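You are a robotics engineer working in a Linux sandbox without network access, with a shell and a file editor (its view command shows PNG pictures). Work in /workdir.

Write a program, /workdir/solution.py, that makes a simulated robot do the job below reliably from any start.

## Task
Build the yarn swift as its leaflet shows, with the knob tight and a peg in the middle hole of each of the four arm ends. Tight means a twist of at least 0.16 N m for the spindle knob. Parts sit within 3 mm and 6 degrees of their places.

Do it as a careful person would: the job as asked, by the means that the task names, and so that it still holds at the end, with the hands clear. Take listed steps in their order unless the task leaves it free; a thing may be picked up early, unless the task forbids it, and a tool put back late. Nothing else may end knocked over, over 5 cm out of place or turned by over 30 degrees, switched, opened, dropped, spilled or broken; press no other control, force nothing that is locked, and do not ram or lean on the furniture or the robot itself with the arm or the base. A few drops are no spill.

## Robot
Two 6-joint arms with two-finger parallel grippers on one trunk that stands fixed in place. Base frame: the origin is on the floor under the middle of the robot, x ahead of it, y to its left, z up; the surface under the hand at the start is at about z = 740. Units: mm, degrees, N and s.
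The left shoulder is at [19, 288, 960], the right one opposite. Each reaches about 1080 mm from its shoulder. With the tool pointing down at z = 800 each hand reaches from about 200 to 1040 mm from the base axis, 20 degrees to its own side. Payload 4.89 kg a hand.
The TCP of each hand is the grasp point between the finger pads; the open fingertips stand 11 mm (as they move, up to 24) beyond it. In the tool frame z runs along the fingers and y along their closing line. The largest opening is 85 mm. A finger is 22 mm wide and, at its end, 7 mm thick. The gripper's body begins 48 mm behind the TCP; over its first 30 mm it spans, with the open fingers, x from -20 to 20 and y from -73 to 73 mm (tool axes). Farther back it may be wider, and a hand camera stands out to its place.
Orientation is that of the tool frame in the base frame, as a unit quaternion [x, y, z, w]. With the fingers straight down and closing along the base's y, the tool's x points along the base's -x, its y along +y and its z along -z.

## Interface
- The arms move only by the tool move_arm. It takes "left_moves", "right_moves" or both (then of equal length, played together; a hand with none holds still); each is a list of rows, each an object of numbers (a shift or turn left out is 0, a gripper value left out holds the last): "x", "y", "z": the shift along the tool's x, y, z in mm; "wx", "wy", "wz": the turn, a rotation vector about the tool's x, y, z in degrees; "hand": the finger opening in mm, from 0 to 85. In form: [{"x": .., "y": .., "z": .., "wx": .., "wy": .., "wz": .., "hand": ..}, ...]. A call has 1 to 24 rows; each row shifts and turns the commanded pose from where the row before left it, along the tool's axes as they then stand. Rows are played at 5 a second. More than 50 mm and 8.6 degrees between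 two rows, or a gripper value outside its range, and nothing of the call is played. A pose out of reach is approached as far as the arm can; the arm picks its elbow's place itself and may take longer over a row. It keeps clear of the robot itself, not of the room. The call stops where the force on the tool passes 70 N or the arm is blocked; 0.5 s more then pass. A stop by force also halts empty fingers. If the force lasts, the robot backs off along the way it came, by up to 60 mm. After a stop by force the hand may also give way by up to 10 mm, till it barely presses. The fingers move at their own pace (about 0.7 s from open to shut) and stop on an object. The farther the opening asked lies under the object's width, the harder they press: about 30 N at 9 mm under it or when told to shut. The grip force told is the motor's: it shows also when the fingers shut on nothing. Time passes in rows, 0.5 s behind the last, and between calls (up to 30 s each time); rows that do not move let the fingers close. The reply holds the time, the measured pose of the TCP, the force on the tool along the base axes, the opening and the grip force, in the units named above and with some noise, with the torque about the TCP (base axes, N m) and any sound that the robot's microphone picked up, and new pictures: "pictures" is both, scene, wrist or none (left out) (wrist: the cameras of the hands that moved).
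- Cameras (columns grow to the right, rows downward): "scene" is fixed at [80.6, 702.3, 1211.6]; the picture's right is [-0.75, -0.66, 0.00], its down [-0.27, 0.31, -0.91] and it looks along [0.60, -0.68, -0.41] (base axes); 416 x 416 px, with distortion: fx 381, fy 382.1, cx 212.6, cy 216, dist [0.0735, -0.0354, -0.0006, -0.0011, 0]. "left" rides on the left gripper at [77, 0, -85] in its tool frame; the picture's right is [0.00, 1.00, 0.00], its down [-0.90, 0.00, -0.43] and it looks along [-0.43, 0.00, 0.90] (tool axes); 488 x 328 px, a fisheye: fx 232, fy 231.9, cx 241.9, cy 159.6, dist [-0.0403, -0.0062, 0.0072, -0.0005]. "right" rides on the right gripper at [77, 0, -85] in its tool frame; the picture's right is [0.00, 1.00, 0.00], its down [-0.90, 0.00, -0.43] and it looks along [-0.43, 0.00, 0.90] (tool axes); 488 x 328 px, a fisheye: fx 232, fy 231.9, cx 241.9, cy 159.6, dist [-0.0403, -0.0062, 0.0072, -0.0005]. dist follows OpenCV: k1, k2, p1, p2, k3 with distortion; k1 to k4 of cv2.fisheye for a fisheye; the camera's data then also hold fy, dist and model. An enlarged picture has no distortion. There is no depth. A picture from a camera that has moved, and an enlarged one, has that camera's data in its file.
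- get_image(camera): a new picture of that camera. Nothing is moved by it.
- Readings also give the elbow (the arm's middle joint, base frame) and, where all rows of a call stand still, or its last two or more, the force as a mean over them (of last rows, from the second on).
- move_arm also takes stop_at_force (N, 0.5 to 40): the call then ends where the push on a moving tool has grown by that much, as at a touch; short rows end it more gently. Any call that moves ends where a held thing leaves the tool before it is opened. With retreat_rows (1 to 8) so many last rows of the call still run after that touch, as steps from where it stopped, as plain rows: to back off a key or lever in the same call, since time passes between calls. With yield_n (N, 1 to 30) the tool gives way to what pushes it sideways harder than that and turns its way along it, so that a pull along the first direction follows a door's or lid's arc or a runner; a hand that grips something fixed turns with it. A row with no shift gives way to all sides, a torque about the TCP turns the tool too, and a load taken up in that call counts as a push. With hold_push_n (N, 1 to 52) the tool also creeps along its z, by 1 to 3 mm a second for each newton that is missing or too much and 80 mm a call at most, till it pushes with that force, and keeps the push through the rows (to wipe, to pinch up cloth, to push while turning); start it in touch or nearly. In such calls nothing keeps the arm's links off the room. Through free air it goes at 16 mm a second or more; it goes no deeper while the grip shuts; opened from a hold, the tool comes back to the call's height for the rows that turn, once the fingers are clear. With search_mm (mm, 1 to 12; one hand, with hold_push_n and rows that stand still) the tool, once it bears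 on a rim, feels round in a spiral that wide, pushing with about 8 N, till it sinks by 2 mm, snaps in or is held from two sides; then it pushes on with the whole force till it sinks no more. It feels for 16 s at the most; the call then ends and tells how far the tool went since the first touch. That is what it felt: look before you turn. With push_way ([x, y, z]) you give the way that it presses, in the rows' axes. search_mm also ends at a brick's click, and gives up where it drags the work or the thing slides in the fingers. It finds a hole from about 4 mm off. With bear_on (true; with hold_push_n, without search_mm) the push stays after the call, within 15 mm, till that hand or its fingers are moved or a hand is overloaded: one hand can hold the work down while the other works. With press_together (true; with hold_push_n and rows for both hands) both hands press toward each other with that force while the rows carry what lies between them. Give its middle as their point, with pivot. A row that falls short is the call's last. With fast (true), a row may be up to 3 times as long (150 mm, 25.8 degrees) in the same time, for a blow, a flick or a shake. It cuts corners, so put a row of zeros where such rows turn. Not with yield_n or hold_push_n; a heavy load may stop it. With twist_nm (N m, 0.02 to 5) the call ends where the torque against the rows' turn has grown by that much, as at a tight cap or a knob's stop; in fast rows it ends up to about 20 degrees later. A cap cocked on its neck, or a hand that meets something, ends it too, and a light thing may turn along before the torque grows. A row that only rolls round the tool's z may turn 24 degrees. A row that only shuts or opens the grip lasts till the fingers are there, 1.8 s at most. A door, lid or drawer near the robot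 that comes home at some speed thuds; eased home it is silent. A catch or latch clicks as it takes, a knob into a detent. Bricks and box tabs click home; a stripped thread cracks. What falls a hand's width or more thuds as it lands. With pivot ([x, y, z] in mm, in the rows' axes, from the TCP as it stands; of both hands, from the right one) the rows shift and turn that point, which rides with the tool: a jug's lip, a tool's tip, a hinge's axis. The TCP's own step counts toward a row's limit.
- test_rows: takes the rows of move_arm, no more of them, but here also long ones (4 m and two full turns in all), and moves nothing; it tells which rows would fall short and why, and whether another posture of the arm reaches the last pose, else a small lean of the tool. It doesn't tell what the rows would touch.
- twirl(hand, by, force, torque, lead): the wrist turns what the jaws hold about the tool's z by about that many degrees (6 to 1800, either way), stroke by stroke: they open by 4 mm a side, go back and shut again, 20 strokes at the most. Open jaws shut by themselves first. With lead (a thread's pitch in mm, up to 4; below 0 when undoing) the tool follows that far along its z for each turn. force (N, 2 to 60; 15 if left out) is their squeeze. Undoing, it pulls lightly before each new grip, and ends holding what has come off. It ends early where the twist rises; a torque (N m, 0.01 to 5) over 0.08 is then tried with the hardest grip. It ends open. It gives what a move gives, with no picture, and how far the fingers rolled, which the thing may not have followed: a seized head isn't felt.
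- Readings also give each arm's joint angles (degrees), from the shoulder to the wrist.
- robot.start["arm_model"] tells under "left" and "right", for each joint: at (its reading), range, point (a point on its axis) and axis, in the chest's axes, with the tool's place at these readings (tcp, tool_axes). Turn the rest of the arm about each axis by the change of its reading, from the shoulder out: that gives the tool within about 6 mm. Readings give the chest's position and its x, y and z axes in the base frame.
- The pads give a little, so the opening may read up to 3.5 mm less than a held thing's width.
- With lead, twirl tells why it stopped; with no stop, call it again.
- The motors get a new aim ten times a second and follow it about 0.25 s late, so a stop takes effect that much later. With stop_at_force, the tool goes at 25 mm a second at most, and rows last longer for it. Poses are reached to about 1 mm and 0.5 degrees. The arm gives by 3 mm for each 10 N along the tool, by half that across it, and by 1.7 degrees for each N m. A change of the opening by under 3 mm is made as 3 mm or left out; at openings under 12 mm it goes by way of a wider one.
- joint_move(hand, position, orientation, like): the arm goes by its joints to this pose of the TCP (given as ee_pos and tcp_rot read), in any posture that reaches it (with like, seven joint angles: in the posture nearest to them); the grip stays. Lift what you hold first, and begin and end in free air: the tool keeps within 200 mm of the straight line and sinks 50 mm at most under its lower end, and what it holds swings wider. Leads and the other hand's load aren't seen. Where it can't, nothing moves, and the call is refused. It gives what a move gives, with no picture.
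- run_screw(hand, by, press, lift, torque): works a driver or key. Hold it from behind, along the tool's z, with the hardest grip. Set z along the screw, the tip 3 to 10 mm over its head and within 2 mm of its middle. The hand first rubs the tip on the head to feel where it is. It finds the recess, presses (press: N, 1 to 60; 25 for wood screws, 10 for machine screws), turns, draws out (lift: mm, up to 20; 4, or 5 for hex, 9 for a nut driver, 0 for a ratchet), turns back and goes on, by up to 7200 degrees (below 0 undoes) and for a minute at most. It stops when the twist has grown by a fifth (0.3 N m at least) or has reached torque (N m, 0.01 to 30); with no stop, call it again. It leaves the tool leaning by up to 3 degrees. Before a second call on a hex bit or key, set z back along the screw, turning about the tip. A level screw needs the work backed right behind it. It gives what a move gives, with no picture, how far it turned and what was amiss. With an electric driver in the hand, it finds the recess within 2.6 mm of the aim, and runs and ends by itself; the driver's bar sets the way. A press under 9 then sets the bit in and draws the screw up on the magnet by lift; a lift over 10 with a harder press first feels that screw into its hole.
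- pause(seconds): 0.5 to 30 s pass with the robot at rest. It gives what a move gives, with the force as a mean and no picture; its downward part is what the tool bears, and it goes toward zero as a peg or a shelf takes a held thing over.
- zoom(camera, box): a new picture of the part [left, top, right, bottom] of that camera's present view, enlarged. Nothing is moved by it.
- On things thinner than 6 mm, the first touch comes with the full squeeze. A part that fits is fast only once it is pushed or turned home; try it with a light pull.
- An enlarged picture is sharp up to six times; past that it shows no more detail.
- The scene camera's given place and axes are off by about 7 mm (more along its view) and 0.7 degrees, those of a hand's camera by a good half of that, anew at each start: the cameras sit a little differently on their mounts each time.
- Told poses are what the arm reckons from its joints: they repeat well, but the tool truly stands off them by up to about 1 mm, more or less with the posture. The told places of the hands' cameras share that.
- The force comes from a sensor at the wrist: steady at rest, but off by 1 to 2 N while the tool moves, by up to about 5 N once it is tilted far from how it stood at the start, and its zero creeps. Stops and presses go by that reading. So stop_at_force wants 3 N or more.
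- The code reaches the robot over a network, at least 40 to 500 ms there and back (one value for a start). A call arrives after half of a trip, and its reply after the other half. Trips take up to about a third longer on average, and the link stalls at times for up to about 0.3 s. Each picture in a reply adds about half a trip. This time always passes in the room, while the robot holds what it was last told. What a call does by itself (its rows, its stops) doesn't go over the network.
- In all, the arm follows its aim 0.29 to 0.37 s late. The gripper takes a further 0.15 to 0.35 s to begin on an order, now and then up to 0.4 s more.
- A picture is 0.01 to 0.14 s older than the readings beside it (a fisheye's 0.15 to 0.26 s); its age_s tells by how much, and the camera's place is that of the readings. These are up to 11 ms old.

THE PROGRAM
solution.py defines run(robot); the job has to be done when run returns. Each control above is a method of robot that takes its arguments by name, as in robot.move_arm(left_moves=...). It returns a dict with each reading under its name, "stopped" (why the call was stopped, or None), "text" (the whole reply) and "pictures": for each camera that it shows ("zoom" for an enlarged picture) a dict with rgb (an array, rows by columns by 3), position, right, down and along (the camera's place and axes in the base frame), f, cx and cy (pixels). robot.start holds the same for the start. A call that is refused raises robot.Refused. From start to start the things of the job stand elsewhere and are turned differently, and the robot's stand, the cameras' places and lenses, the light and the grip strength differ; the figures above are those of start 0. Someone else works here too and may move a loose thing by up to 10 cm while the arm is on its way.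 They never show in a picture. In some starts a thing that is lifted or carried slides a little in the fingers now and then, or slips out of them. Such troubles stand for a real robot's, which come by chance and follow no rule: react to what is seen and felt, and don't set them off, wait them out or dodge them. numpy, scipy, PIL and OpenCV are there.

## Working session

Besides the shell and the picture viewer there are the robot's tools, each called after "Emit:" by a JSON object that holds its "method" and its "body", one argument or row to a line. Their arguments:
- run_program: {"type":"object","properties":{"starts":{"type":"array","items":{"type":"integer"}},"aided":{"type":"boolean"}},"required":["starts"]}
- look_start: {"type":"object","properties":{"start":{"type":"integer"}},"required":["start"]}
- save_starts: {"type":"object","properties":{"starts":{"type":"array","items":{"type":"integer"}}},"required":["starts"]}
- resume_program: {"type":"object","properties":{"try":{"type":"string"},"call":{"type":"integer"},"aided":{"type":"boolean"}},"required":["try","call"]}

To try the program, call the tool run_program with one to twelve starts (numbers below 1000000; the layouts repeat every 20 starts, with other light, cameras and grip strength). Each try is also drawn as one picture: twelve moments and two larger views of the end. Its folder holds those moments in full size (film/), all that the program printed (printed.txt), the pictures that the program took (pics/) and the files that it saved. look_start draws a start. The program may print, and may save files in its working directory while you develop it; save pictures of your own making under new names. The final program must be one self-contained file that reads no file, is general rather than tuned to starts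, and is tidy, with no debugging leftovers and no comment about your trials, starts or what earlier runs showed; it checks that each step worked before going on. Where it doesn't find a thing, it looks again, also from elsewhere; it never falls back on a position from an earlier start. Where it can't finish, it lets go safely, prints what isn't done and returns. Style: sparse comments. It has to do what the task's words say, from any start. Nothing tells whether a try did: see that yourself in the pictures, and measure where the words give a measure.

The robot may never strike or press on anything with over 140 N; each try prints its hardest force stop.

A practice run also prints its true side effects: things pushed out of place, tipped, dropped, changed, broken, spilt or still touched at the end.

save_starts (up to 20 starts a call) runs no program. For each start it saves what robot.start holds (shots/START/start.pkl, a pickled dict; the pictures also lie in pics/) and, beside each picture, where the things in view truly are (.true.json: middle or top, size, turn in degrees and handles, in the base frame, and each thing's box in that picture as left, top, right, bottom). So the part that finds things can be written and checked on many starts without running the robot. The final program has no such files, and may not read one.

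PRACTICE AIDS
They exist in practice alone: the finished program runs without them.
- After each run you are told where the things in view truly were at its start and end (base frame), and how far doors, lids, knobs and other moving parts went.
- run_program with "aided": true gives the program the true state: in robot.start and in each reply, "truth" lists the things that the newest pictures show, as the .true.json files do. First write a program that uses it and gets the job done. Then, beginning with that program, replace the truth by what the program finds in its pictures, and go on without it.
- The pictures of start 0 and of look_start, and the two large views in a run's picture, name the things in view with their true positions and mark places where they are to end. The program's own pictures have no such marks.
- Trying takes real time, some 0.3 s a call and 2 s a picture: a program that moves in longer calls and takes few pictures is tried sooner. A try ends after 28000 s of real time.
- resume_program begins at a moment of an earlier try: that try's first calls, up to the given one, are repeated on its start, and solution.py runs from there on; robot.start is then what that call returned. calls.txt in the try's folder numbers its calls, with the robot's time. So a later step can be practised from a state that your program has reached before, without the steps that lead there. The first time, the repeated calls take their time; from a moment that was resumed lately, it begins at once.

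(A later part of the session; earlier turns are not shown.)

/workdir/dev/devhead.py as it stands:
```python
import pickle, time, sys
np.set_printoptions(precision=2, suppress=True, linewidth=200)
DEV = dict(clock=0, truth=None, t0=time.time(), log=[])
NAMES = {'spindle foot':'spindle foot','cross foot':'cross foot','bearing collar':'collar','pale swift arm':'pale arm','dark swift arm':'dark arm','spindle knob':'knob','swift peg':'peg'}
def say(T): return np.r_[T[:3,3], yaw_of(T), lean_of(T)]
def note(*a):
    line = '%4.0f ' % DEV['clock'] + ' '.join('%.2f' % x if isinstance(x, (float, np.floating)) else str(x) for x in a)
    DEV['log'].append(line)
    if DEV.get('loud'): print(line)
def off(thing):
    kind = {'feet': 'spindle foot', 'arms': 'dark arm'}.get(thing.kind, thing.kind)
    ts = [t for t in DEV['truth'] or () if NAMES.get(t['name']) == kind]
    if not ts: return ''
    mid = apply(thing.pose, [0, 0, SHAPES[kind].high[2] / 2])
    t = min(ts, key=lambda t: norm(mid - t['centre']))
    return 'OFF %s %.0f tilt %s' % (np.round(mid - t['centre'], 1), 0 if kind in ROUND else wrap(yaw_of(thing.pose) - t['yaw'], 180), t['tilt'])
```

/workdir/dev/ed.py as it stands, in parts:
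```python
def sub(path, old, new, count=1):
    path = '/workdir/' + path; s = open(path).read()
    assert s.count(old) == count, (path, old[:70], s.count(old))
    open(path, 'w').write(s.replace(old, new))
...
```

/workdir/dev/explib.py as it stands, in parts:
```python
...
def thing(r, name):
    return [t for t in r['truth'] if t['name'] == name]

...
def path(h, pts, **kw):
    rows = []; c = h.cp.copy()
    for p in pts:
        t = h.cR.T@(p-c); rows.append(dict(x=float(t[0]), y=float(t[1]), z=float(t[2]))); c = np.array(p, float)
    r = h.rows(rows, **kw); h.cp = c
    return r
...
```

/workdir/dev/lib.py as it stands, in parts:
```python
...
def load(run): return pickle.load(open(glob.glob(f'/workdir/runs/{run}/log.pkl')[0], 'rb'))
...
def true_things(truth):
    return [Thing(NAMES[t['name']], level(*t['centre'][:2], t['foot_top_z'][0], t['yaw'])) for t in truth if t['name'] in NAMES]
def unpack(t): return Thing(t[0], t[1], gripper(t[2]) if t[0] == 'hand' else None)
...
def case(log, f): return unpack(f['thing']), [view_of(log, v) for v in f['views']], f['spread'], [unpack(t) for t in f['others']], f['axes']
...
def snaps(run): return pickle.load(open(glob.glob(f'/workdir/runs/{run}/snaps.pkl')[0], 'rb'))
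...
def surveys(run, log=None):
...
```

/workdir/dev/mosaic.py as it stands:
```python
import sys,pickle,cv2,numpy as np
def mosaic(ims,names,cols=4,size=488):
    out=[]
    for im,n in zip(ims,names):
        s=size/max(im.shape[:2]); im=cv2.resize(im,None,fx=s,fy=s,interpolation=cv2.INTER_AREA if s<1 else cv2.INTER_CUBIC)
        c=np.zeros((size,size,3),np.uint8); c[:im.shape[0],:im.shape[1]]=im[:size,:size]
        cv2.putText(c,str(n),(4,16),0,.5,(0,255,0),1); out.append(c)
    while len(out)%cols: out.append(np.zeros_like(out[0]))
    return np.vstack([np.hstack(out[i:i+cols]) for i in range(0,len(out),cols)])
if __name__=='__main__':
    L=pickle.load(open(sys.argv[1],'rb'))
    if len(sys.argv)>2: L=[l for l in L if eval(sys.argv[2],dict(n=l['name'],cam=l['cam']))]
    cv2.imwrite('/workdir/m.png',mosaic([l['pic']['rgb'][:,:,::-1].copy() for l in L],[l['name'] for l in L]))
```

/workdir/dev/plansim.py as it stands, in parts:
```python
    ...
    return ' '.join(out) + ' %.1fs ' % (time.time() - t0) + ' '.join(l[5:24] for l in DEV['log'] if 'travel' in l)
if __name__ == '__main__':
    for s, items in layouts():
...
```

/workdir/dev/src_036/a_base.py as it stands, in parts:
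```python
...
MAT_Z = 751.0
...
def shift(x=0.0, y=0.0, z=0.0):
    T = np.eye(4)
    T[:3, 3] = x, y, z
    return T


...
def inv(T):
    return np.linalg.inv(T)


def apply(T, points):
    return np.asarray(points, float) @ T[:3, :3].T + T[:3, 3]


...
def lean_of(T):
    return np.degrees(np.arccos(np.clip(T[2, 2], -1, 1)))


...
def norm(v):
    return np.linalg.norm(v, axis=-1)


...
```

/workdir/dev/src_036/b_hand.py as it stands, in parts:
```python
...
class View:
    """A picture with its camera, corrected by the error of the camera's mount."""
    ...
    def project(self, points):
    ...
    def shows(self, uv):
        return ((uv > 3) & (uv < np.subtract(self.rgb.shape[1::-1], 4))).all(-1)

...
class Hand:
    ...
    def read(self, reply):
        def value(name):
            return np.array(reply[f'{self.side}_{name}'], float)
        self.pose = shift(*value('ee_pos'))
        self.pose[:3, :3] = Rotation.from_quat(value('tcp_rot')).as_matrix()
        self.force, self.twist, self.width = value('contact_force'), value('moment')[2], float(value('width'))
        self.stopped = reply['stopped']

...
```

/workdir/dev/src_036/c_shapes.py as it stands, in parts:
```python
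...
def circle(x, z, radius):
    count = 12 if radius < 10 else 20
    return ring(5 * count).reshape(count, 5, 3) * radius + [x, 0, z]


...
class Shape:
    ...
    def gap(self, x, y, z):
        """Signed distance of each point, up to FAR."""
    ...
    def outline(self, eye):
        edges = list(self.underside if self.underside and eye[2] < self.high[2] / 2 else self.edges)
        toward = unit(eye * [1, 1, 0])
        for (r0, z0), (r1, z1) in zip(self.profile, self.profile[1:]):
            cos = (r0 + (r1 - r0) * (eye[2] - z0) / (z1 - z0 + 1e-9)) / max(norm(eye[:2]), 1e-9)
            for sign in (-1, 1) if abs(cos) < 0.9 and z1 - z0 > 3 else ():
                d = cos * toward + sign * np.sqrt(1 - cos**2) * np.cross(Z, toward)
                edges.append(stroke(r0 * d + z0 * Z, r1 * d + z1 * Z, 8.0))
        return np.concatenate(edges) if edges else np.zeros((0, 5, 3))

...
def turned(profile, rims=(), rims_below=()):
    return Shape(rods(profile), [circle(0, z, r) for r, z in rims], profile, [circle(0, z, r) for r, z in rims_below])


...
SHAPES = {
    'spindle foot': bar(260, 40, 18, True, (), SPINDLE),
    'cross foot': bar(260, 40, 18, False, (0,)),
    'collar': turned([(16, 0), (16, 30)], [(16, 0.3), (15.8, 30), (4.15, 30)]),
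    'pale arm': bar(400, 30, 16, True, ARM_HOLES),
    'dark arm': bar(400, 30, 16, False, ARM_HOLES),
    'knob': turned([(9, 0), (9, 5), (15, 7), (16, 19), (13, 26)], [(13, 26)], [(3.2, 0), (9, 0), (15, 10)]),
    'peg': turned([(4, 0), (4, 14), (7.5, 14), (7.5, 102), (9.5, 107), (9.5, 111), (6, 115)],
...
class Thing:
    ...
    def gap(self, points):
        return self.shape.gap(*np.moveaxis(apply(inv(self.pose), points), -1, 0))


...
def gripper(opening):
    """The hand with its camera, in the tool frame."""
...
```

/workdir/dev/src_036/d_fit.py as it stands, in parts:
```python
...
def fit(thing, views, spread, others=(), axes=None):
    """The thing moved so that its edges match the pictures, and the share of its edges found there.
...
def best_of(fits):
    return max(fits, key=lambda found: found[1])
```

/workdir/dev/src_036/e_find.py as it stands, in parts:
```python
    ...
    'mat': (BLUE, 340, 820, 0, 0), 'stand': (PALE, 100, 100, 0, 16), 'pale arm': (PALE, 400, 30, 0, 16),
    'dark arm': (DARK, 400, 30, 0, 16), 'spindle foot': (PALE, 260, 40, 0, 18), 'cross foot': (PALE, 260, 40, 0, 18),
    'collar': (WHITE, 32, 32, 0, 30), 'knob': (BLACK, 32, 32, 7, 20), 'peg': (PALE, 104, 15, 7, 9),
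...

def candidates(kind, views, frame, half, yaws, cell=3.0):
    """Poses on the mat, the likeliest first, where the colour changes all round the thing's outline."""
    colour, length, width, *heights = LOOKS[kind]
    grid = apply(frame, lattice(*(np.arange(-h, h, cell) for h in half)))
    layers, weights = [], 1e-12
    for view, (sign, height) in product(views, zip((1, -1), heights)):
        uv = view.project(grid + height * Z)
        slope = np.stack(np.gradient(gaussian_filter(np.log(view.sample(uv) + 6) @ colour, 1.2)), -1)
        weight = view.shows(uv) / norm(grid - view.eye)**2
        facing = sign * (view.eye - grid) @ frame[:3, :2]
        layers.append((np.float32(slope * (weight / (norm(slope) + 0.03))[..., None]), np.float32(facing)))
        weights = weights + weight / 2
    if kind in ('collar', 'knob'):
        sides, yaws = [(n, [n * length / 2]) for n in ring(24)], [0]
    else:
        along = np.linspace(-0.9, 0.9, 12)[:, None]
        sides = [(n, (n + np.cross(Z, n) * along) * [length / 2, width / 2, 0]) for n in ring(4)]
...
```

View /workdir/m.png

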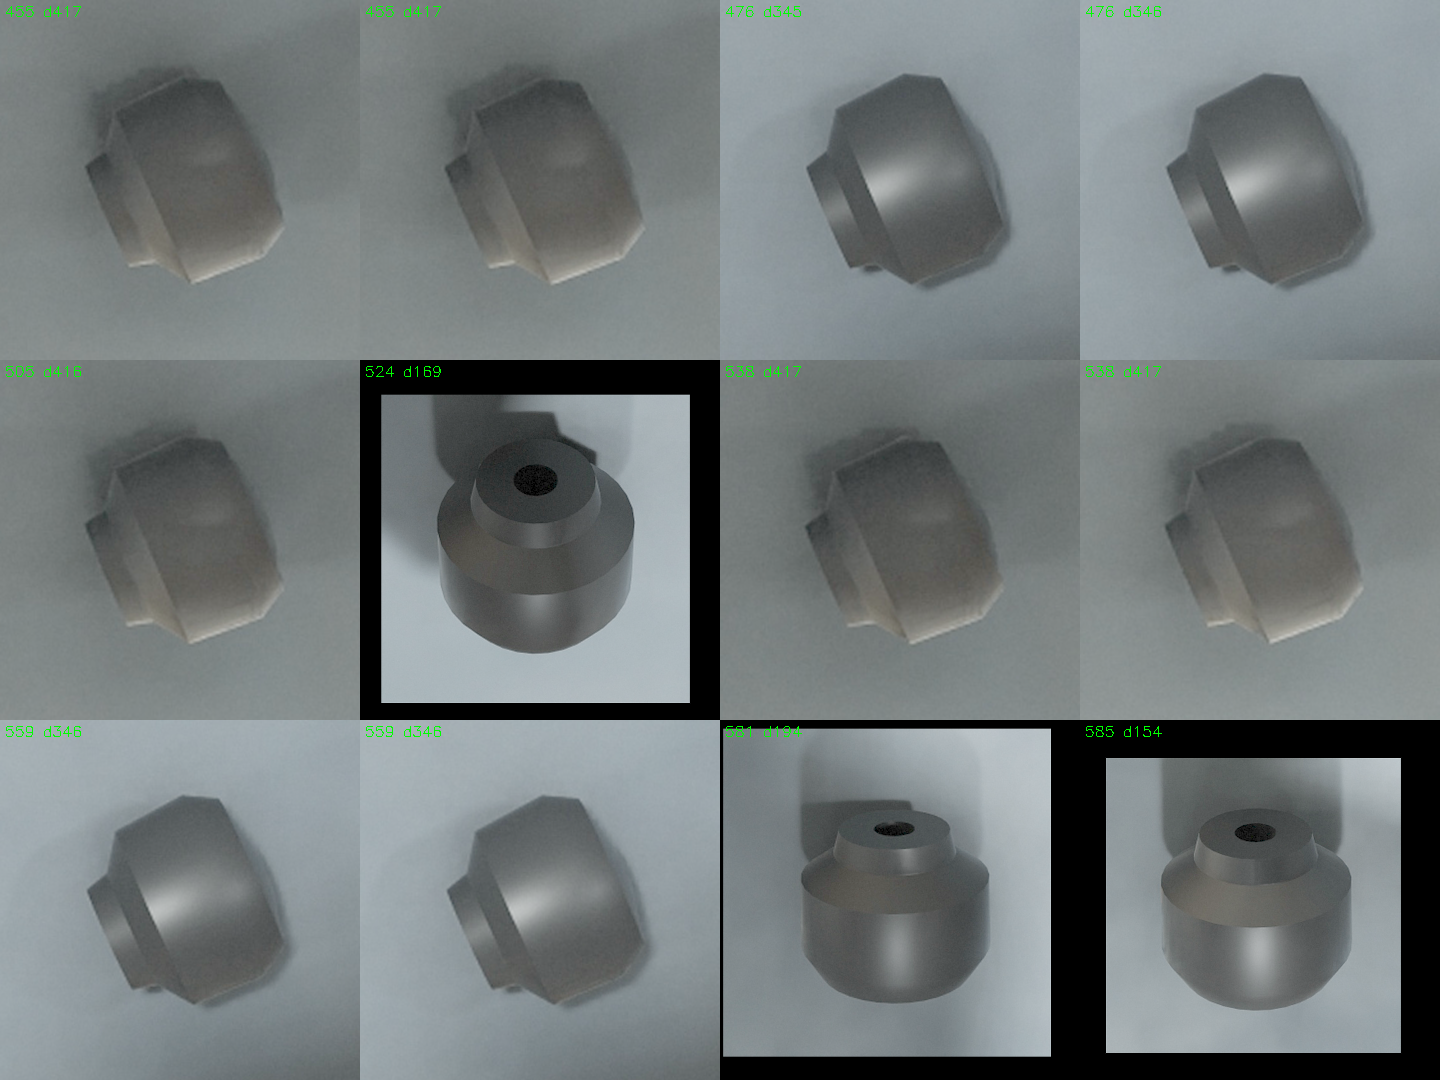

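```bash
cd /workdir && cat > /tmp/k1.py <<'E'
exec(open('/workdir/dev/lib.py').read())
import os
DEV['loud'] = False
cases = []
for run in sorted(os.path.basename(r) for r in glob.glob('/workdir/runs/03[1-6]*')):
    try: log = load(run)
    except Exception: continue
    for f in log['fits']:
        if f['thing'][0] != 'knob' or not f['truth']: continue
        t = [t for t in f['truth'] if t['name'] == 'spindle knob']
        if not t: continue
        th = unpack(f['thing']); mid = apply(th.pose, 13 * Z)
        if norm(mid - t[0]['centre']) > 22: continue
        if log['pics'][f['views'][0][0]].get('model') == 'fisheye': continue
        g = dict(f, run=run, t=t[0]); g['log'] = dict(pics={v[0]: log['pics'][v[0]] for v in f['views']}); g.pop('truth')
        cases.append(g)
pickle.dump(cases, open('/tmp/knobcases.pkl', 'wb')); print(len(cases), Counter((lean_of(c['thing'][1]) < 45, c['t']['tilt'] < 45) for c in cases))
E
timeout 500 python3 /tmp/k1.py; ls -la /tmp/knobcases.pkl
```

```text
717 Counter({(np.True_, True): 374, (np.False_, False): 293, (np.False_, True): 36, (np.True_, False): 14})
-rw-r--r-- 1 agent agent 24833436 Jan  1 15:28 /tmp/knobcases.pkl
```

```bash
cd /workdir && cat > /tmp/k2.py <<'E'
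exec(open('/workdir/dev/lib.py').read())
DEV['loud'] = False
cases = pickle.load(open('/tmp/knobcases.pkl', 'rb'))
P = [(9, 0), (10, 4), (15.5, 8), (16, 21), (13, 26)]
V = {'old': SHAPES['knob'],
     'top': turned(P, [(13, 26)], [(3.2, 0), (9, 0), (15.5, 8)]),
     'all': turned(P, [(3.2, 0), (9, 0), (15.5, 8), (13, 26)]),
     'all+sh': turned(P, [(3.2, 0), (9, 0), (15.5, 8), (16, 21), (13, 26)])}
name = sys.argv[1]
for name in sys.argv[1:]:
    SHAPES['knob'] = V[name]
    res = {}
    for c in cases:
        if not (lean_of(c['thing'][1]) < 45 and c['t']['tilt'] < 45): continue
        th, vs, sp, o, ax = case(c['log'], c)
        out, share = fit(th, vs, sp, o, ax)
        key = 'load' if ax is not None else 'spindle' if th.place[2] > 800 else 'far' if norm(vs[0].eye - th.place) > 270 else 'near'
        res.setdefault(key, []).append([*(apply(out.pose, 13 * Z) - c['t']['centre']), share])
    for k, r in res.items():
        r = np.array(r); print(name, k, len(r), 'xy', np.percentile(norm(r[:, :2]), [50, 90, 100]), 'z', np.percentile(r[:, 2], [10, 50, 90]), 'share', np.percentile(r[:, 3], [0, 5, 25, 50]))
    groups = {}
    for c in cases:
        if lean_of(c['thing'][1]) > 45 and tuple(c['spread'])[0] == 12 and abs(apply(c['thing'][1], 13 * Z)[2] - 767) < 4:
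            groups.setdefault((c['run'], c['views'][0][0]), []).append(c)
    for k, g in groups.items():
        fits = []
        for c in g:
            th, vs, sp, o, ax = case(c['log'], c); fits.append(fit(th, vs, sp, o, ax))
        out, share = best_of(fits)
        rest = max(s for t, s in fits if t.pose[:3, 2] @ out.pose[:3, 2] < 0.5)
        print('   ', k, round(g[0]['clock']), 'tilt', g[0]['t']['tilt'], apply(out.pose, 13 * Z) - g[0]['t']['centre'], out.pose[:3, 2], round(share, 2), 'other', round(rest, 2))
E
(timeout 550 python3 /tmp/k2.py old top > /tmp/k2a.txt &  timeout 550 python3 /tmp/k2.py all all+sh > /tmp/k2b.txt; wait); cat /tmp/k2a.txt /tmp/k2b.txt | cut -c1-170
```

```text
old far 126 xy [0.89 1.77 8.24] z [-0.  0.  0.] share [0.42 0.83 0.88 0.92]
old near 107 xy [0.85 1.56 2.46] z [-0. -0. -0.] share [0.69 0.74 0.88 0.92]
old load 37 xy [0.92 1.53 2.41] z [-0.75 -0.31  0.33] share [0.69 0.69 0.77 0.81]
old spindle 104 xy [0.69 1.46 2.42] z [-1.44 -1.03 -0.47] share [0.73 0.77 0.85 0.92]
    ('031_start2', 29) 71 tilt 0 [-2.88  1.81  3.  ] [ 0.78 -0.63  0.  ] 0.68 other 0.47
    ('032_start15', 168) 398 tilt 180 [7.99 5.29 3.  ] [-0.79  0.62 -0.  ] 0.54 other 0.52
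    ('032_start15', 174) 404 tilt 180 [-6.24  0.21  3.  ] [ 0.7  -0.72  0.  ] 0.6 other 0.58
    ('032_start15', 185) 412 tilt 180 [3.99 4.93 3.  ] [-0.89 -0.45  0.  ] 0.5 other 0.42
    ('032_start15', 195) 420 tilt 180 [3.92 4.72 3.  ] [-0.93 -0.37 -0.  ] 0.58 other 0.52
    ('032_start15', 205) 428 tilt 180 [-3.37  2.68  3.  ] [ 0.75 -0.66  0.  ] 0.63 other 0.54
    ('033_start39', 94) 295 tilt 0 [-2.05  0.15  3.  ] [ 0.82 -0.57  0.  ] 0.54 other 0.46
    ('035_start15', 9) 390 tilt 180 [-0.53  1.81  0.  ] [ 0.  0. -1.] 0.83 other 0.62
    ('036_start42', 149) 456 tilt 90 [ 0.84 -0.1   0.  ] [-0.39  0.92 -0.  ] 0.75 other 0.74
    ('036_start42', 162) 476 tilt 90 [ 10.25 -15.21   0.  ] [ 0.42 -0.91  0.  ] 0.57 other 0.48
    ('036_start42', 175) 505 tilt 90 [-2.71  7.39  0.  ] [ 0.41 -0.91  0.  ] 0.81 other 0.71
    ('036_start42', 187) 539 tilt 90 [0.69 0.04 0.  ] [-0.39  0.92 -0.  ] 0.7 other 0.68
    ('036_start42', 200) 560 tilt 90 [ 1.08 -0.49  0.  ] [-0.42  0.91 -0.  ] 0.74 other 0.5
top far 126 xy [0.9  1.81 8.26] z [-0.  0.  0.] share [0.38 0.79 0.88 0.88]
top near 107 xy [0.83 1.54 2.46] z [-0. -0. -0.] share [0.65 0.7  0.88 0.92]
top load 37 xy [0.9  1.57 2.42] z [-0.76 -0.32  0.27] share [0.65 0.73 0.77 0.85]
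top spindle 104 xy [0.69 1.49 2.28] z [-1.54 -1.12 -0.65] share [0.67 0.73 0.88 0.92]
    ('031_start2', 29) 71 tilt 0 [ 1.48 -1.04  3.  ] [-0.88  0.48  0.  ] 0.6 other 0.5
    ('032_start15', 168) 398 tilt 180 [2.08 0.44 3.  ] [-0.63  0.78  0.  ] 0.53 other 0.43
    ('032_start15', 174) 404 tilt 180 [-6.19  0.33  3.  ] [ 0.71 -0.7   0.  ] 0.52 other 0.43
    ('032_start15', 185) 412 tilt 180 [3.23 8.75 3.  ] [-0.67  0.75  0.  ] 0.46 other 0.46
    ('032_start15', 195) 420 tilt 180 [-0.52 -1.21  3.  ] [-0.5   0.87  0.  ] 0.63 other 0.54
    ('032_start15', 205) 428 tilt 180 [-0.74 -0.97  3.  ] [-0.47  0.88  0.  ] 0.56 other 0.53
    ('033_start39', 94) 295 tilt 0 [ 1.07 -3.71  3.  ] [-0.57  0.82  0.  ] 0.47 other 0.47
    ('035_start15', 9) 390 tilt 180 [-0.54  1.8   0.  ] [ 0.  0. -1.] 0.92 other 0.6
    ('036_start42', 149) 456 tilt 90 [ 0.78 -0.63  0.  ] [-0.44  0.9   0.  ] 0.76 other 0.48
    ('036_start42', 162) 476 tilt 90 [0.54 0.33 0.  ] [-0.42  0.91  0.  ] 0.86 other 0.67
    ('036_start42', 175) 505 tilt 90 [0.57 0.11 0.  ] [-0.41  0.91 -0.  ] 0.88 other 0.43
    ('036_start42', 187) 539 tilt 90 [ 0.6  -0.45  0.  ] [-0.44  0.9  -0.  ] 0.67 other 0.67
    ('036_start42', 200) 560 tilt 90 [0.68 0.41 0.  ] [-0.42  0.91  0.  ] 0.93 other 0.6
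all far 126 xy [0.81 1.8  8.24] z [-0.  0.  0.] share [0.26 0.8  0.86 0.91]
all near 107 xy [0.8  1.53 2.47] z [-0. -0. -0.] share [0.56 0.61 0.78 0.83]
all load 37 xy [0.9  1.57 2.42] z [-0.75 -0.27  0.36] share [0.43 0.55 0.64 0.72]
all spindle 104 xy [0.77 1.5  2.25] z [-1.88 -1.39 -0.75] share [0.7  0.77 0.85 0.91]
    ('031_start2', 29) 71 tilt 0 [-0.03 -2.29  3.  ] [-0.47  0.88  0.  ] 0.55 other 0.52
    ('032_start15', 168) 398 tilt 180 [2.06 0.45 3.  ] [-0.63  0.78 -0.  ] 0.47 other 0.4
    ('032_start15', 174) 404 tilt 180 [-5.95  1.67  3.  ] [ 0.99 -0.12 -0.  ] 0.4 other 0.39
    ('032_start15', 185) 412 tilt 180 [ 3.12 10.09  3.  ] [-1.   -0.02  0.  ] 0.49 other 0.43
    ('032_start15', 195) 420 tilt 180 [-1.98 -1.86  3.  ] [-0.49  0.87 -0.  ] 0.5 other 0.46
    ('032_start15', 205) 428 tilt 180 [2.98 9.32 3.  ] [-0.69  0.72 -0.  ] 0.5 other 0.43
    ('033_start39', 94) 295 tilt 0 [ 1.62 -3.4   3.  ] [-0.56  0.83  0.  ] 0.48 other 0.45
    ('035_start15', 9) 390 tilt 180 [-0.55  1.8   0.  ] [ 0.  0. -1.] 0.89 other 0.45
    ('036_start42', 149) 456 tilt 90 [0.58 0.05 0.  ] [-0.42  0.91 -0.  ] 0.85 other 0.47
    ('036_start42', 162) 476 tilt 90 [0.54 0.37 0.  ] [-0.43  0.9   0.  ] 0.74 other 0.45
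    ('036_start42', 175) 505 tilt 90 [0.47 0.06 0.  ] [-0.42  0.91 -0.  ] 0.84 other 0.5
    ('036_start42', 187) 539 tilt 90 [ 0.5   0.11 -0.  ] [-0.42  0.91 -0.  ] 0.82 other 0.43
    ('036_start42', 200) 560 tilt 90 [0.68 0.4  0.  ] [-0.42  0.91  0.  ] 0.79 other 0.38
all+sh far 126 xy [0.9  1.81 8.99] z [-0. -0.  0.] share [0.15 0.69 0.75 0.8 ]
all+sh near 107 xy [0.86 1.58 2.47] z [-0. -0. -0.] share [0.52 0.61 0.69 0.74]
all+sh load 37 xy [0.9  1.57 2.42] z [-0.75 -0.28  0.33] share [0.4  0.48 0.58 0.63]
all+sh spindle 104 xy [0.76 1.52 2.23] z [-1.77 -1.39 -0.83] share [0.65 0.68 0.78 0.81]
    ('031_start2', 29) 71 tilt 0 [-0.   -2.26  3.  ] [-0.47  0.88 -0.  ] 0.57 other 0.44
    ('032_start15', 168) 398 tilt 180 [-0.26 -1.34  3.  ] [-0.61  0.79 -0.  ] 0.41 other 0.38
    ('032_start15', 174) 404 tilt 180 [-1.27 -1.47  3.  ] [-0.35  0.94  0.  ] 0.51 other 0.38
    ('032_start15', 185) 412 tilt 180 [-3.77  2.28  3.  ] [ 0.66 -0.75 -0.  ] 0.44 other 0.41
    ('032_start15', 195) 420 tilt 180 [-1.08 -1.38  3.  ] [-0.43  0.9   0.  ] 0.47 other 0.43
    ('032_start15', 205) 428 tilt 180 [-3.74  2.92  3.  ] [ 0.66 -0.75 -0.  ] 0.4 other 0.37
    ('033_start39', 94) 295 tilt 0 [-1.58  0.44  3.  ] [ 0.74 -0.67 -0.  ] 0.45 other 0.41
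    ('035_start15', 9) 390 tilt 180 [-0.53  1.8   0.  ] [ 0.  0. -1.] 0.88 other 0.45
    ('036_start42', 149) 456 tilt 90 [0.59 0.05 0.  ] [-0.42  0.91 -0.  ] 0.7 other 0.4
    ('036_start42', 162) 476 tilt 90 [0.55 0.39 0.  ] [-0.44  0.9  -0.  ] 0.65 other 0.36
    ('036_start42', 175) 505 tilt 90 [0.47 0.06 0.  ] [-0.42  0.91 -0.  ] 0.74 other 0.4
    ('036_start42', 187) 539 tilt 90 [ 0.53  0.15 -0.  ] [-0.42  0.91 -0.  ] 0.71 other 0.4
    ('036_start42', 200) 560 tilt 90 [0.69 0.37 0.  ] [-0.42  0.91  0.  ] 0.62 other 0.32
```

```bash
cd /workdir && cat > /tmp/e1.py <<'E'
exec(open('/workdir/dev/ed.py').read())
sub('src/c_shapes.py', "edges = list(self.underside if self.underside and eye[2] < self.high[2] / 2 else self.edges)",
    "edges = self.edges + list(self.underside) * int(eye[2] < norm(eye[:2]) / 2)")
sub('src/c_shapes.py', "turned([(9, 0), (9, 5), (15, 7), (16, 19), (13, 26)], [(13, 26)], [(3.2, 0), (9, 0), (15, 10)])",
    "turned([(9, 0), (10, 4), (15.5, 8), (16, 21), (13, 26)], [(13, 26)], [(3.2, 0), (9, 0), (15.5, 8)])")
E
python3 /tmp/e1.py && timeout 500 python3 /tmp/k2.py old | cut -c1-170
```

```text
old far 126 xy [0.9  1.81 8.26] z [-0.  0.  0.] share [0.38 0.79 0.88 0.88]
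old near 107 xy [0.83 1.54 2.46] z [-0. -0. -0.] share [0.65 0.7  0.88 0.92]
old load 37 xy [0.9  1.57 2.42] z [-0.76 -0.27  0.35] share [0.4  0.72 0.77 0.85]
old spindle 104 xy [0.69 1.49 2.28] z [-1.54 -1.12 -0.65] share [0.67 0.73 0.88 0.92]
    ('031_start2', 29) 71 tilt 0 [-0.03 -2.29  3.  ] [-0.47  0.88  0.  ] 0.55 other 0.52
    ('032_start15', 168) 398 tilt 180 [2.06 0.45 3.  ] [-0.63  0.78 -0.  ] 0.47 other 0.4
    ('032_start15', 174) 404 tilt 180 [ 2.08 11.05  3.  ] [-1. -0.  0.] 0.43 other 0.4
    ('032_start15', 185) 412 tilt 180 [2.4  8.46 3.  ] [-0.7   0.71 -0.  ] 0.44 other 0.43
    ('032_start15', 195) 420 tilt 180 [-1.98 -1.86  3.  ] [-0.49  0.87 -0.  ] 0.5 other 0.5
    ('032_start15', 205) 428 tilt 180 [2.98 9.32 3.  ] [-0.69  0.72 -0.  ] 0.5 other 0.43
    ('033_start39', 94) 295 tilt 0 [ 1.62 -3.4   3.  ] [-0.56  0.83  0.  ] 0.48 other 0.45
    ('035_start15', 9) 390 tilt 180 [-0.55  1.8   0.  ] [ 0.  0. -1.] 0.89 other 0.54
    ('036_start42', 149) 456 tilt 90 [0.58 0.05 0.  ] [-0.42  0.91 -0.  ] 0.85 other 0.47
    ('036_start42', 162) 476 tilt 90 [0.54 0.37 0.  ] [-0.43  0.9   0.  ] 0.74 other 0.45
    ('036_start42', 175) 505 tilt 90 [0.47 0.06 0.  ] [-0.42  0.91 -0.  ] 0.84 other 0.5
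    ('036_start42', 187) 539 tilt 90 [ 0.5   0.11 -0.  ] [-0.42  0.91 -0.  ] 0.82 other 0.47
    ('036_start42', 200) 560 tilt 90 [0.68 0.4  0.  ] [-0.42  0.91  0.  ] 0.79 other 0.38
```

```bash
cd /workdir && sed -i 's|int(eye\[2\] < norm(eye\[:2\]) / 2)|int(eye[2] < norm(eye[:2]) / 3)|' src/c_shapes.py && timeout 500 python3 /tmp/k2.py old | cut -c1-170 | grep -v "032\|031\|033"
cat > /tmp/s1.py <<'E'
# collect survey views with truth for offline tests of the search
exec(open('/workdir/dev/lib.py').read())
import os
out = []
for run in sorted(os.path.basename(r) for r in glob.glob('/workdir/runs/03[1-6]*')):
    try: log = load(run); sn = snaps(run)
    except Exception as e: continue
    if not sn or 'mat' not in sn[0]['job']: continue
    ps = log['pics']
    for a, b in zip(ps[3:], ps[4:]):
        if a.get('model') == b.get('model') == 'fisheye' and abs(a['clock'] - b['clock']) < 2:
            fs = [f for f in log['fits'] if a['clock'] - 1 <= f['clock'] < a['clock'] + 4 and f['truth']]
            if not fs: continue
            vs = {}
            for f in fs:
                for v in f['views']:
                    if v[0] in (a['n'], b['n']): vs[v[0]] = v
            s = ([s for s in sn if s['clock'] <= a['clock']] or sn[:1])[-1]
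            truth = {}
            for f in fs:
                for k, t in enumerate(f['truth']): truth.setdefault((t['name'], tuple(np.round(np.array(t['centre']) / 8))), t)
            out.append(dict(run=run, clock=a['clock'], pics=(a, b), snap=s, truth=list(truth.values()), vs=vs,
                            fits=[{k: f[k] for k in ('thing', 'others', 'out', 'share', 'spread')} | {'n': f['views'][0][0]} for f in fs]))
pickle.dump(out, open('/tmp/surveys.pkl', 'wb')); print(len(out), Counter(o['run'][:3] for o in out))
E
timeout 500 python3 /tmp/s1.py; ls -la /tmp/surveys.pkl
```

```text
old far 126 xy [0.9  1.81 8.26] z [-0.  0.  0.] share [0.38 0.79 0.88 0.88]
old near 107 xy [0.83 1.54 2.46] z [-0. -0. -0.] share [0.65 0.7  0.88 0.92]
old load 37 xy [0.9  1.57 2.42] z [-0.76 -0.32  0.27] share [0.65 0.73 0.77 0.85]
old spindle 104 xy [0.69 1.49 2.28] z [-1.54 -1.12 -0.65] share [0.67 0.73 0.88 0.92]
    ('035_start15', 9) 390 tilt 180 [-0.55  1.8   0.  ] [ 0.  0. -1.] 0.89 other 0.54
    ('036_start42', 149) 456 tilt 90 [0.58 0.05 0.  ] [-0.42  0.91 -0.  ] 0.85 other 0.47
    ('036_start42', 162) 476 tilt 90 [0.54 0.37 0.  ] [-0.43  0.9   0.  ] 0.74 other 0.45
    ('036_start42', 175) 505 tilt 90 [0.47 0.06 0.  ] [-0.42  0.91 -0.  ] 0.84 other 0.5
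    ('036_start42', 187) 539 tilt 90 [ 0.5   0.11 -0.  ] [-0.42  0.91 -0.  ] 0.82 other 0.47
    ('036_start42', 200) 560 tilt 90 [0.68 0.4  0.  ] [-0.42  0.91  0.  ] 0.79 other 0.38
310 Counter({'032': 138, '036': 115, '033': 37, '031': 19, '035': 1})
-rw-r--r-- 1 agent agent 47361883 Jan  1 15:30 /tmp/surveys.pkl
```

```bash
cd /workdir && cat > /tmp/e2.py <<'E'
exec(open('/workdir/dev/ed.py').read())
sub('src/e_find.py', '''def candidates(kind, views, frame, half, yaws, cell=3.0):
    """Poses on the mat, the likeliest first, where the colour changes all round the thing's outline."""
''', '''def unexplained(view, uv, things):
    """Whether these points lie in the picture, and off the things that are known."""
    free = np.ones(view.rgb.shape[:2], np.uint8)
    for points in (thing.surface for thing in things):
        for (u, v), radius in zip(view.project(points), MARGIN * view.picture['f'] / norm(points - view.eye)):
            cv2.circle(free, (round(u), round(v)), round(radius), 0, cv2.FILLED)
    return view.shows(uv) * cv2.remap(free, np.float32(uv), None, cv2.INTER_NEAREST)


MARGIN = 8
def candidates(kind, views, frame, half, yaws, cell=3.0, others=()):
    """Poses on the mat, the likeliest first, where the colour changes all round the thing's outline."""
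''')
sub('src/e_find.py', "weight = view.shows(uv) / norm(grid - view.eye)**2", "weight = unexplained(view, uv, others) / norm(grid - view.eye)**2")
E
python3 /tmp/e2.py; cat > /tmp/s2.py <<'E'
exec(open('/workdir/dev/lib.py').read())
import time
DEV['loud'] = False
S = pickle.load(open('/tmp/surveys.pkl', 'rb'))
def views_of(s):
    out = []
    for p, h in zip(s['pics'], s['snap']['hands']):
        p = dict(p); p['rgb'] = cv2.imdecode(p['rgb'], 1)
        v = View(p, h[0] * (s['clock'] > 50))
        v.blinds = [Thing('hand', v.told @ inv(h[3]), gripper(85))]
        if p['n'] in s['vs']: v.blinds = [unpack(t) for t in s['vs'][p['n']][2]]
        out.append(v)
    return out
def tasks(part=0, parts=1, kinds=None):
    count = Counter()
    for s in S[part::parts]:
        if count[s['run']] >= (4 if s['run'] < '036' else 8): continue
        count[s['run']] += 1
        views, done = None, set()
        for f in s['fits']:
            kind, z = f['thing'][0], round(f['thing'][1][2, 3] - MAT_Z)
            if tuple(f['spread']) != (10, 10, 0, 0, 0, 3) or kind in done or kind == 'stand' or (kinds and kind not in kinds): continue
            done.add(kind)
            name = {'feet': 'spindle foot', 'arms': 'dark arm'}.get(kind, kind)
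            ts = [t for t in s['truth'] if NAMES.get(t['name']) == name and (t['foot_top_z'][0] < MAT_Z + z + 25) and (kind != 'peg' or t['tilt'] > 45)]
            if not ts: continue
            views = views or views_of(s)
            yield s, kind, z, views, [unpack(t) for t in f['others']], ts[0]
def rank(s, kind, z, views, others, t, mask):
    taken = [thing for thing in others if z == 0 and thing.place[2] < MAT_Z + 5]
    found = candidates(kind, views, s['snap']['job']['mat'] @ shift(z=z), (225, 465), np.arange(0, 180, 3), 3.0, mask)
    free = [e for e in islice(found, 40) if all(o.gap(e[0].place + 5 * Z) > 8 for o in taken)]
    near = [norm(g.place[:2] - t['centre'][:2]) < (25 if kind == 'peg' else 14) for g, _ in free]
    k = near.index(True) if any(near) else 99
    return k, free[k][1] if k < 99 else 0, max([sc for (g, sc), n in zip(free, near) if not n], default=0.15)
if __name__ == '__main__' and len(sys.argv) > 1:
    res = {}
    for s, kind, z, views, others, t in tasks(int(sys.argv[1]), 2, sys.argv[2].split(',')):
        t0 = time.time(); a = rank(s, kind, z, views, others, t, []); t1 = time.time()
        b = rank(s, kind, z, views, others, t, [o for o in others if o.kind != 'behind'] + [x for v in views for x in v.blinds])
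        res.setdefault(kind, []).append([*a, *b, t1 - t0, time.time() - t1])
        if a[0] > 1 or b[0] > 0: print(s['run'], round(s['clock']), kind, t['tilt'], np.array(a), np.array(b))
    for k, r in res.items():
        r = np.array(r); print(k, len(r), 'first', (r[:, 0] == 0).mean().round(2), (r[:, 3] == 0).mean().round(2), 'median', np.median(r, 0))
E
(timeout 560 python3 /tmp/s2.py 0 knob,collar,peg > /tmp/a.txt 2>&1 & timeout 560 python3 /tmp/s2.py 1 knob,collar,peg > /tmp/b.txt 2>&1; wait); cat /tmp/a.txt /tmp/b.txt | cut -c1-150
```

```text
031_start10 91 collar 0 [0.   0.59 0.45] [99.   0.   0.3]
031_start10 91 knob 0 [0.   0.76 0.54] [99.    0.    0.31]
031_start2 71 collar 0 [0.   0.5  0.34] [99.   0.   0.2]
031_start2 71 knob 0 [0.   0.85 0.58] [99.   0.   0.3]
031_start9 120 collar 0 [0.   0.49 0.45] [99.    0.    0.22]
031_start9 120 knob 0 [0.   0.81 0.51] [99.    0.    0.15]
032_start11 59 collar 0 [0.   0.59 0.41] [99.    0.    0.22]
032_start11 59 knob 0 [2.   0.51 0.58] [99.    0.    0.21]
032_start11 202 collar 0 [0.   0.59 0.49] [99.    0.    0.22]
032_start11 202 knob 0 [0.   0.55 0.52] [99.    0.    0.24]
032_start12 60 collar 0 [0.   0.4  0.39] [99.    0.    0.18]
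032_start12 60 knob 0 [0.   0.79 0.56] [99.    0.    0.18]
032_start12 220 knob 0 [0.   0.8  0.59] [99.   0.   0.2]
032_start14 62 collar 0 [0.   0.51 0.46] [99.    0.    0.21]
032_start14 62 knob 0 [0.   0.83 0.5 ] [99.    0.    0.15]
032_start14 221 collar 0 [0.   0.46 0.44] [99.    0.    0.15]
032_start14 221 knob 0 [0.   0.82 0.5 ] [99.   0.   0.2]
032_start15 137 collar 0 [0.   0.5  0.43] [99.    0.    0.33]
032_start15 137 knob 0 [0.   0.83 0.49] [99.    0.    0.32]
032_start15 261 collar 0 [0.   0.49 0.4 ] [99.    0.    0.37]
032_start15 261 knob 0 [0.   0.84 0.53] [99.    0.    0.33]
032_start15 398 knob 180 [0.   0.84 0.54] [99.    0.    0.36]
032_start16 60 collar 0 [0.   0.49 0.41] [99.    0.    0.31]
032_start16 60 knob 0 [0.   0.61 0.53] [99.    0.    0.28]
032_start16 186 collar 0 [0.   0.52 0.42] [99.    0.    0.24]
032_start16 186 knob 0 [0.   0.59 0.48] [99.    0.    0.35]
032_start17 63 collar 0 [0.   0.42 0.41] [99.    0.    0.29]
032_start17 63 knob 0 [0.   0.76 0.54] [99.    0.    0.25]
032_start17 252 knob 0 [0.   0.78 0.48] [99.    0.    0.22]
032_start17 848 peg 89 [0.   0.55 0.25] [99.    0.    0.15]
032_start18 57 collar 0 [0.   0.5  0.38] [99.   0.   0.2]
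032_start18 57 knob 0 [5.   0.48 0.57] [99.    0.    0.31]
032_start18 255 knob 0 [1.   0.53 0.65] [99.    0.    0.24]
032_start18 676 peg 89 [99.    0.    0.29] [99.    0.    0.15]
032_start18 689 peg 89 [99.    0.    0.38] [99.    0.    0.15]
032_start19 60 collar 0 [0.   0.46 0.41] [99.    0.    0.29]
032_start19 60 knob 0 [0.   0.83 0.48] [99.    0.    0.24]
032_start19 155 collar 0 [0.   0.47 0.42] [99.    0.    0.27]
032_start19 155 knob 0 [0.   0.83 0.51] [99.    0.    0.28]
032_start19 238 collar 180 [99.    0.    0.43] [99.    0.    0.21]
032_start19 256 collar 180 [99.    0.    0.43] [99.    0.    0.23]
033_start20 61 knob 0 [0.   0.83 0.51] [99.    0.    0.25]
033_start31 354 knob 0 [0.   0.65 0.57] [99.    0.    0.31]
033_start31 375 knob 0 [0.   0.63 0.51] [99.    0.    0.31]
033_start31 399 knob 0 [0.   0.67 0.55] [99.    0.    0.24]
033_start32 73 knob 0 [0.   0.81 0.55] [99.    0.    0.29]
033_start33 120 collar 0 [0.   0.45 0.42] [99.    0.    0.21]
033_start33 120 knob 0 [0.   0.8  0.58] [99.    0.    0.23]
033_start34 60 collar 0 [0.   0.51 0.39] [99.    0.    0.23]
033_start34 60 knob 0 [0.   0.81 0.53] [99.    0.    0.28]
033_start35 63 collar 0 [0.   0.57 0.4 ] [99.    0.    0.37]
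033_start35 63 knob 0 [0.   0.81 0.47] [14.    0.19  0.45]
033_start36 70 knob 0 [0.   0.69 0.55] [99.    0.    0.29]
033_start37 222 knob 0 [0.   0.78 0.54] [99.    0.    0.23]
033_start38 63 collar 0 [2.   0.35 0.39] [99.    0.    0.17]
033_start38 63 knob 0 [2.   0.48 0.57] [99.    0.    0.15]
033_start39 295 knob 0 [0.   0.84 0.52] [99.   0.   0.3]
033_start41 57 collar 0 [0.   0.47 0.43] [99.    0.    0.18]
033_start41 57 knob 0 [0.   0.76 0.58] [99.    0.    0.15]
036_start42 73 collar 0 [0.   0.52 0.42] [99.    0.    0.18]
036_start42 73 knob 0 [0.   0.81 0.59] [99.    0.    0.32]
036_start42 260 collar 0 [0.   0.42 0.4 ] [99.    0.    0.19]
036_start42 260 knob 0 [0.   0.81 0.61] [99.    0.    0.33]
036_start42 456 knob 90 [0.   0.81 0.49] [99.    0.    0.33]
036_start42 505 knob 90 [0.   0.82 0.61] [99.    0.    0.32]
036_start42 560 knob 90 [0.   0.87 0.54] [99.    0.    0.15]
036_start42 1145 peg 103 [0.   0.31 0.3 ] [99.    0.    0.15]
036_start42 1175 peg 103 [1.   0.31 0.35] [99.    0.    0.15]
036_start42 1217 peg 103 [0.   0.33 0.31] [99.    0.    0.15]
036_start43 142 collar 0 [0.   0.5  0.45] [99.    0.    0.31]
036_start43 142 knob 0 [0.   0.73 0.51] [99.    0.    0.17]
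036_start43 424 knob 0 [0.   0.65 0.5 ] [99.    0.    0.19]
036_start44 94 knob 0 [0.   0.84 0.52] [99.    0.    0.32]
036_start44 393 knob 0 [0.   0.85 0.51] [99.   0.   0.2]
036_start45 180 collar 0 [0.   0.58 0.4 ] [99.    0.    0.25]
036_start45 180 knob 0 [0.   0.84 0.56] [99.    0.    0.27]
036_start45 358 knob 0 [0.   0.85 0.52] [99.    0.    0.22]
036_start46 62 collar 0 [9.   0.35 0.42] [99.    0.    0.27]
036_start46 62 knob 0 [0.   0.85 0.49] [99.    0.    0.18]
036_start46 104 collar 0 [9.   0.32 0.44] [99.   0.   0.2]
036_start46 104 knob 0 [0.   0.84 0.46] [99.   0.   0.2]
036_start46 261 collar 0 [0.   0.47 0.43] [99.    0.    0.25]
036_start46 261 knob 0 [0.   0.85 0.53] [99.    0.    0.19]
036_start46 425 knob 0 [0.   0.84 0.49] [99.    0.    0.21]
036_start46 481 knob 0 [0.   0.84 0.5 ] [99.    0.    0.22]
036_start47 68 collar 0 [1.  0.4 0.5] [99.    0.    0.19]
036_start48 151 collar 0 [0.   0.52 0.4 ] [99.    0.    0.26]
036_start49 71 collar 0 [0.   0.5  0.48] [99.    0.    0.26]
036_start49 71 knob 0 [0.   0.78 0.59] [99.    0.    0.24]
036_start49 238 collar 0 [3.   0.39 0.45] [99.    0.    0.27]
036_start49 238 knob 0 [0.  0.8 0.5] [99.    0.    0.21]
036_start50 138 collar 0 [0.   0.51 0.47] [99.   0.   0.3]
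036_start50 138 knob 0 [0.   0.69 0.47] [99.    0.    0.19]
036_start50 402 knob 0 [0.   0.74 0.58] [99.   0.   0.2]
036_start51 142 collar 0 [4.   0.38 0.46] [99.    0.    0.28]
036_start51 142 knob 0 [0.   0.62 0.55] [99.    0.    0.22]
036_start51 179 collar 0 [1.   0.43 0.43] [99.    0.    0.34]
036_start51 207 collar 0 [2.   0.4  0.46] [99.    0.    0.29]
036_start51 207 knob 0 [1.   0.54 0.58] [99.    0.    0.19]
036_start51 496 knob 0 [1.   0.52 0.53] [99.    0.    0.32]
036_start51 559 knob 0 [21.    0.32  0.53] [99.    0.    0.29]
036_start51 648 knob 0 [26.    0.31  0.54] [99.    0.    0.32]
036_start51 711 knob 0 [4.   0.48 0.58] [99.    0.    0.17]
collar 42 first 0.74 0.1 median [ 0.    0.49  0.43 99.    0.    0.24  0.1   0.1 ]
knob 65 first 0.86 0.09 median [ 0.    0.8   0.53 99.    0.    0.24  0.1   0.12]
peg 6 first 0.5 0.0 median [ 0.5   0.31  0.31 99.    0.    0.15  0.23  0.26]
031_start10 65 collar 0 [0.   0.57 0.47] [99.    0.    0.28]
031_start10 65 knob 0 [0.   0.7  0.61] [99.    0.    0.28]
031_start2 287 knob 0 [0.   0.84 0.62] [99.    0.    0.25]
031_start3 60 collar 0 [0.   0.53 0.4 ] [99.    0.    0.32]
031_start4 62 collar 0 [1.   0.42 0.42] [99.    0.    0.28]
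031_start4 62 knob 0 [0.   0.85 0.59] [99.    0.    0.23]
031_start5 68 collar 0 [0.   0.52 0.41] [99.    0.    0.44]
031_start5 68 knob 0 [0.   0.84 0.52] [99.    0.    0.22]
031_start6 61 collar 0 [2.   0.4  0.49] [99.    0.    0.25]
031_start6 61 knob 0 [0.   0.84 0.58] [99.    0.    0.28]
031_start7 67 knob 0 [0.   0.8  0.56] [99.    0.    0.34]
031_start9 64 collar 0 [1.   0.49 0.49] [99.    0.    0.24]
031_start9 64 knob 0 [0.   0.81 0.59] [99.    0.    0.15]
032_start11 138 collar 0 [0.   0.58 0.49] [99.    0.    0.22]
032_start11 138 knob 0 [1.   0.52 0.53] [99.    0.    0.22]
032_start11 347 knob 0 [0.   0.52 0.48] [99.    0.    0.19]
032_start12 153 collar 0 [0.   0.44 0.4 ] [99.    0.    0.16]
032_start12 153 knob 0 [0.   0.8  0.56] [99.   0.   0.2]
032_start12 249 knob 0 [0.   0.79 0.54] [99.    0.    0.19]
032_start14 125 collar 0 [0.   0.53 0.45] [99.    0.    0.21]
032_start14 125 knob 0 [0.   0.81 0.52] [99.    0.    0.15]
032_start14 400 knob 0 [0.   0.82 0.47] [99.   0.   0.2]
032_start15 60 collar 0 [0.   0.51 0.41] [99.    0.    0.42]
032_start15 60 knob 0 [0.   0.84 0.46] [99.    0.    0.34]
032_start15 172 collar 0 [0.   0.5  0.43] [99.    0.    0.41]
032_start15 172 knob 0 [0.   0.84 0.47] [99.    0.    0.31]
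032_start16 95 collar 0 [0.   0.55 0.44] [99.    0.    0.34]
032_start16 95 knob 0 [0.   0.62 0.55] [99.    0.    0.23]
032_start16 334 knob 0 [0.   0.66 0.5 ] [99.    0.    0.38]
032_start17 171 collar 0 [0.   0.48 0.43] [99.    0.    0.28]
032_start17 171 knob 0 [0.   0.76 0.48] [99.    0.    0.23]
032_start17 358 knob 0 [0.   0.74 0.5 ] [99.    0.    0.24]
032_start18 172 collar 0 [0.   0.54 0.41] [99.    0.    0.21]
032_start18 172 knob 0 [1.   0.51 0.66] [99.    0.    0.25]
032_start18 358 knob 0 [1.   0.55 0.69] [99.    0.    0.31]
032_start18 683 peg 89 [99.    0.    0.45] [99.    0.    0.15]
032_start19 94 collar 0 [0.   0.48 0.42] [99.    0.    0.31]
032_start19 94 knob 0 [0.   0.83 0.54] [3.   0.24 0.3 ]
032_start19 228 collar 180 [99.    0.    0.42] [99.   0.   0.3]
032_start19 228 knob 0 [0.   0.82 0.53] [99.    0.    0.32]
032_start19 246 collar 180 [99.    0.    0.43] [99.    0.    0.31]
032_start19 246 knob 0 [0.   0.82 0.53] [7.   0.17 0.28]
033_start22 63 collar 0 [0.  0.5 0.4] [99.    0.    0.32]
033_start22 63 knob 0 [0.   0.85 0.58] [99.    0.    0.33]
033_start31 70 collar 0 [0.   0.48 0.44] [99.    0.    0.15]
033_start31 70 knob 0 [0.   0.61 0.53] [99.   0.   0.3]
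033_start31 387 knob 0 [0.   0.62 0.54] [99.   0.   0.3]
033_start32 334 knob 0 [0.   0.78 0.59] [99.    0.    0.28]
033_start33 66 collar 0 [1.   0.44 0.46] [99.    0.    0.24]
033_start33 66 knob 0 [0.   0.79 0.54] [99.    0.    0.26]
033_start37 59 collar 0 [1.   0.41 0.41] [99.    0.    0.27]
033_start37 59 knob 0 [0.  0.8 0.5] [99.   0.   0.2]
033_start38 74 collar 0 [0.   0.42 0.4 ] [99.    0.    0.23]
033_start39 60 collar 0 [0.   0.57 0.42] [99.   0.   0.4]
033_start41 64 knob 0 [0.   0.81 0.59] [99.    0.    0.15]
036_start42 122 knob 0 [0.   0.82 0.54] [99.    0.    0.32]
036_start42 424 knob 0 [1.   0.51 0.53] [99.    0.    0.31]
036_start42 476 knob 90 [0.   0.86 0.56] [99.    0.    0.15]
036_start42 539 knob 90 [0.   0.82 0.56] [99.    0.    0.33]
036_start42 1127 peg 103 [1.   0.31 0.36] [99.    0.    0.15]
036_start42 1159 peg 103 [0.   0.3  0.29] [99.    0.    0.15]
036_start42 1200 peg 103 [0.   0.34 0.31] [99.    0.    0.15]
036_start43 65 collar 0 [0.   0.5  0.45] [99.    0.    0.23]
036_start43 65 knob 0 [0.   0.78 0.49] [99.    0.    0.18]
036_start43 261 collar 0 [2.   0.43 0.49] [99.    0.    0.24]
036_start43 261 knob 0 [0.   0.84 0.51] [99.    0.    0.18]
036_start44 60 knob 0 [0.   0.85 0.51] [99.    0.    0.33]
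036_start44 235 collar 0 [0.   0.53 0.43] [99.   0.   0.2]
036_start44 235 knob 0 [0.   0.84 0.5 ] [99.    0.    0.22]
036_start44 813 peg 89 [0.   0.4  0.26] [99.    0.    0.15]
036_start45 57 collar 0 [0.   0.56 0.4 ] [99.    0.    0.22]
036_start45 57 knob 0 [0.   0.84 0.49] [99.    0.    0.21]
036_start45 264 knob 0 [0.   0.84 0.56] [99.    0.    0.27]
036_start45 685 peg 103 [1.   0.34 0.35] [99.    0.    0.15]
036_start46 73 collar 0 [1.   0.44 0.44] [99.    0.    0.16]
036_start46 120 collar 0 [1.   0.44 0.44] [99.    0.    0.15]
036_start46 389 knob 0 [0.   0.84 0.51] [99.    0.    0.21]
036_start47 198 collar 0 [3.   0.37 0.45] [99.    0.    0.21]
036_start47 422 knob 0 [0.   0.72 0.51] [99.    0.    0.21]
036_start47 954 peg 89 [0.   0.41 0.29] [99.    0.    0.15]
036_start48 63 collar 0 [0.   0.61 0.44] [99.    0.    0.27]
036_start48 185 collar 0 [0.   0.58 0.41] [99.    0.    0.26]
036_start48 402 knob 0 [0.   0.81 0.53] [99.    0.    0.18]
036_start49 119 collar 0 [1.   0.46 0.47] [99.    0.    0.32]
036_start49 119 knob 0 [0.   0.81 0.59] [99.    0.    0.29]
036_start49 442 knob 0 [0.   0.81 0.49] [99.    0.    0.31]
036_start50 66 collar 0 [0.   0.53 0.46] [99.    0.    0.32]
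036_start50 66 knob 0 [0.   0.64 0.52] [99.    0.    0.29]
036_start50 234 collar 0 [0.   0.59 0.46] [99.    0.    0.27]
036_start50 234 knob 0 [0.   0.74 0.51] [99.    0.    0.25]
036_start51 69 collar 0 [1.   0.39 0.44] [99.    0.    0.31]
036_start51 69 knob 0 [0.   0.61 0.53] [99.    0.    0.21]
036_start51 166 collar 0 [5.   0.37 0.41] [99.    0.    0.22]
036_start51 194 collar 0 [11.    0.33  0.5 ] [99.    0.    0.15]
036_start51 327 collar 0 [2.   0.42 0.47] [99.    0.    0.27]
036_start51 327 knob 0 [0.   0.61 0.59] [99.   0.   0.3]
036_start51 525 knob 0 [21.    0.32  0.56] [99.   0.   0.4]
036_start51 603 knob 0 [15.    0.35  0.51] [99.   0.   0.3]
036_start51 692 knob 0 [21.    0.31  0.52] [99.   0.   0.4]
collar 42 first 0.62 0.07 median [ 0.    0.49  0.44 99.    0.    0.26  0.1   0.1 ]
knob 60 first 0.88 0.12 median [ 0.    0.8   0.53 99.    0.    0.25  0.1   0.12]
peg 7 first 0.57 0.0 median [ 0.    0.34  0.31 99.    0.    0.15  0.22  0.25]
```

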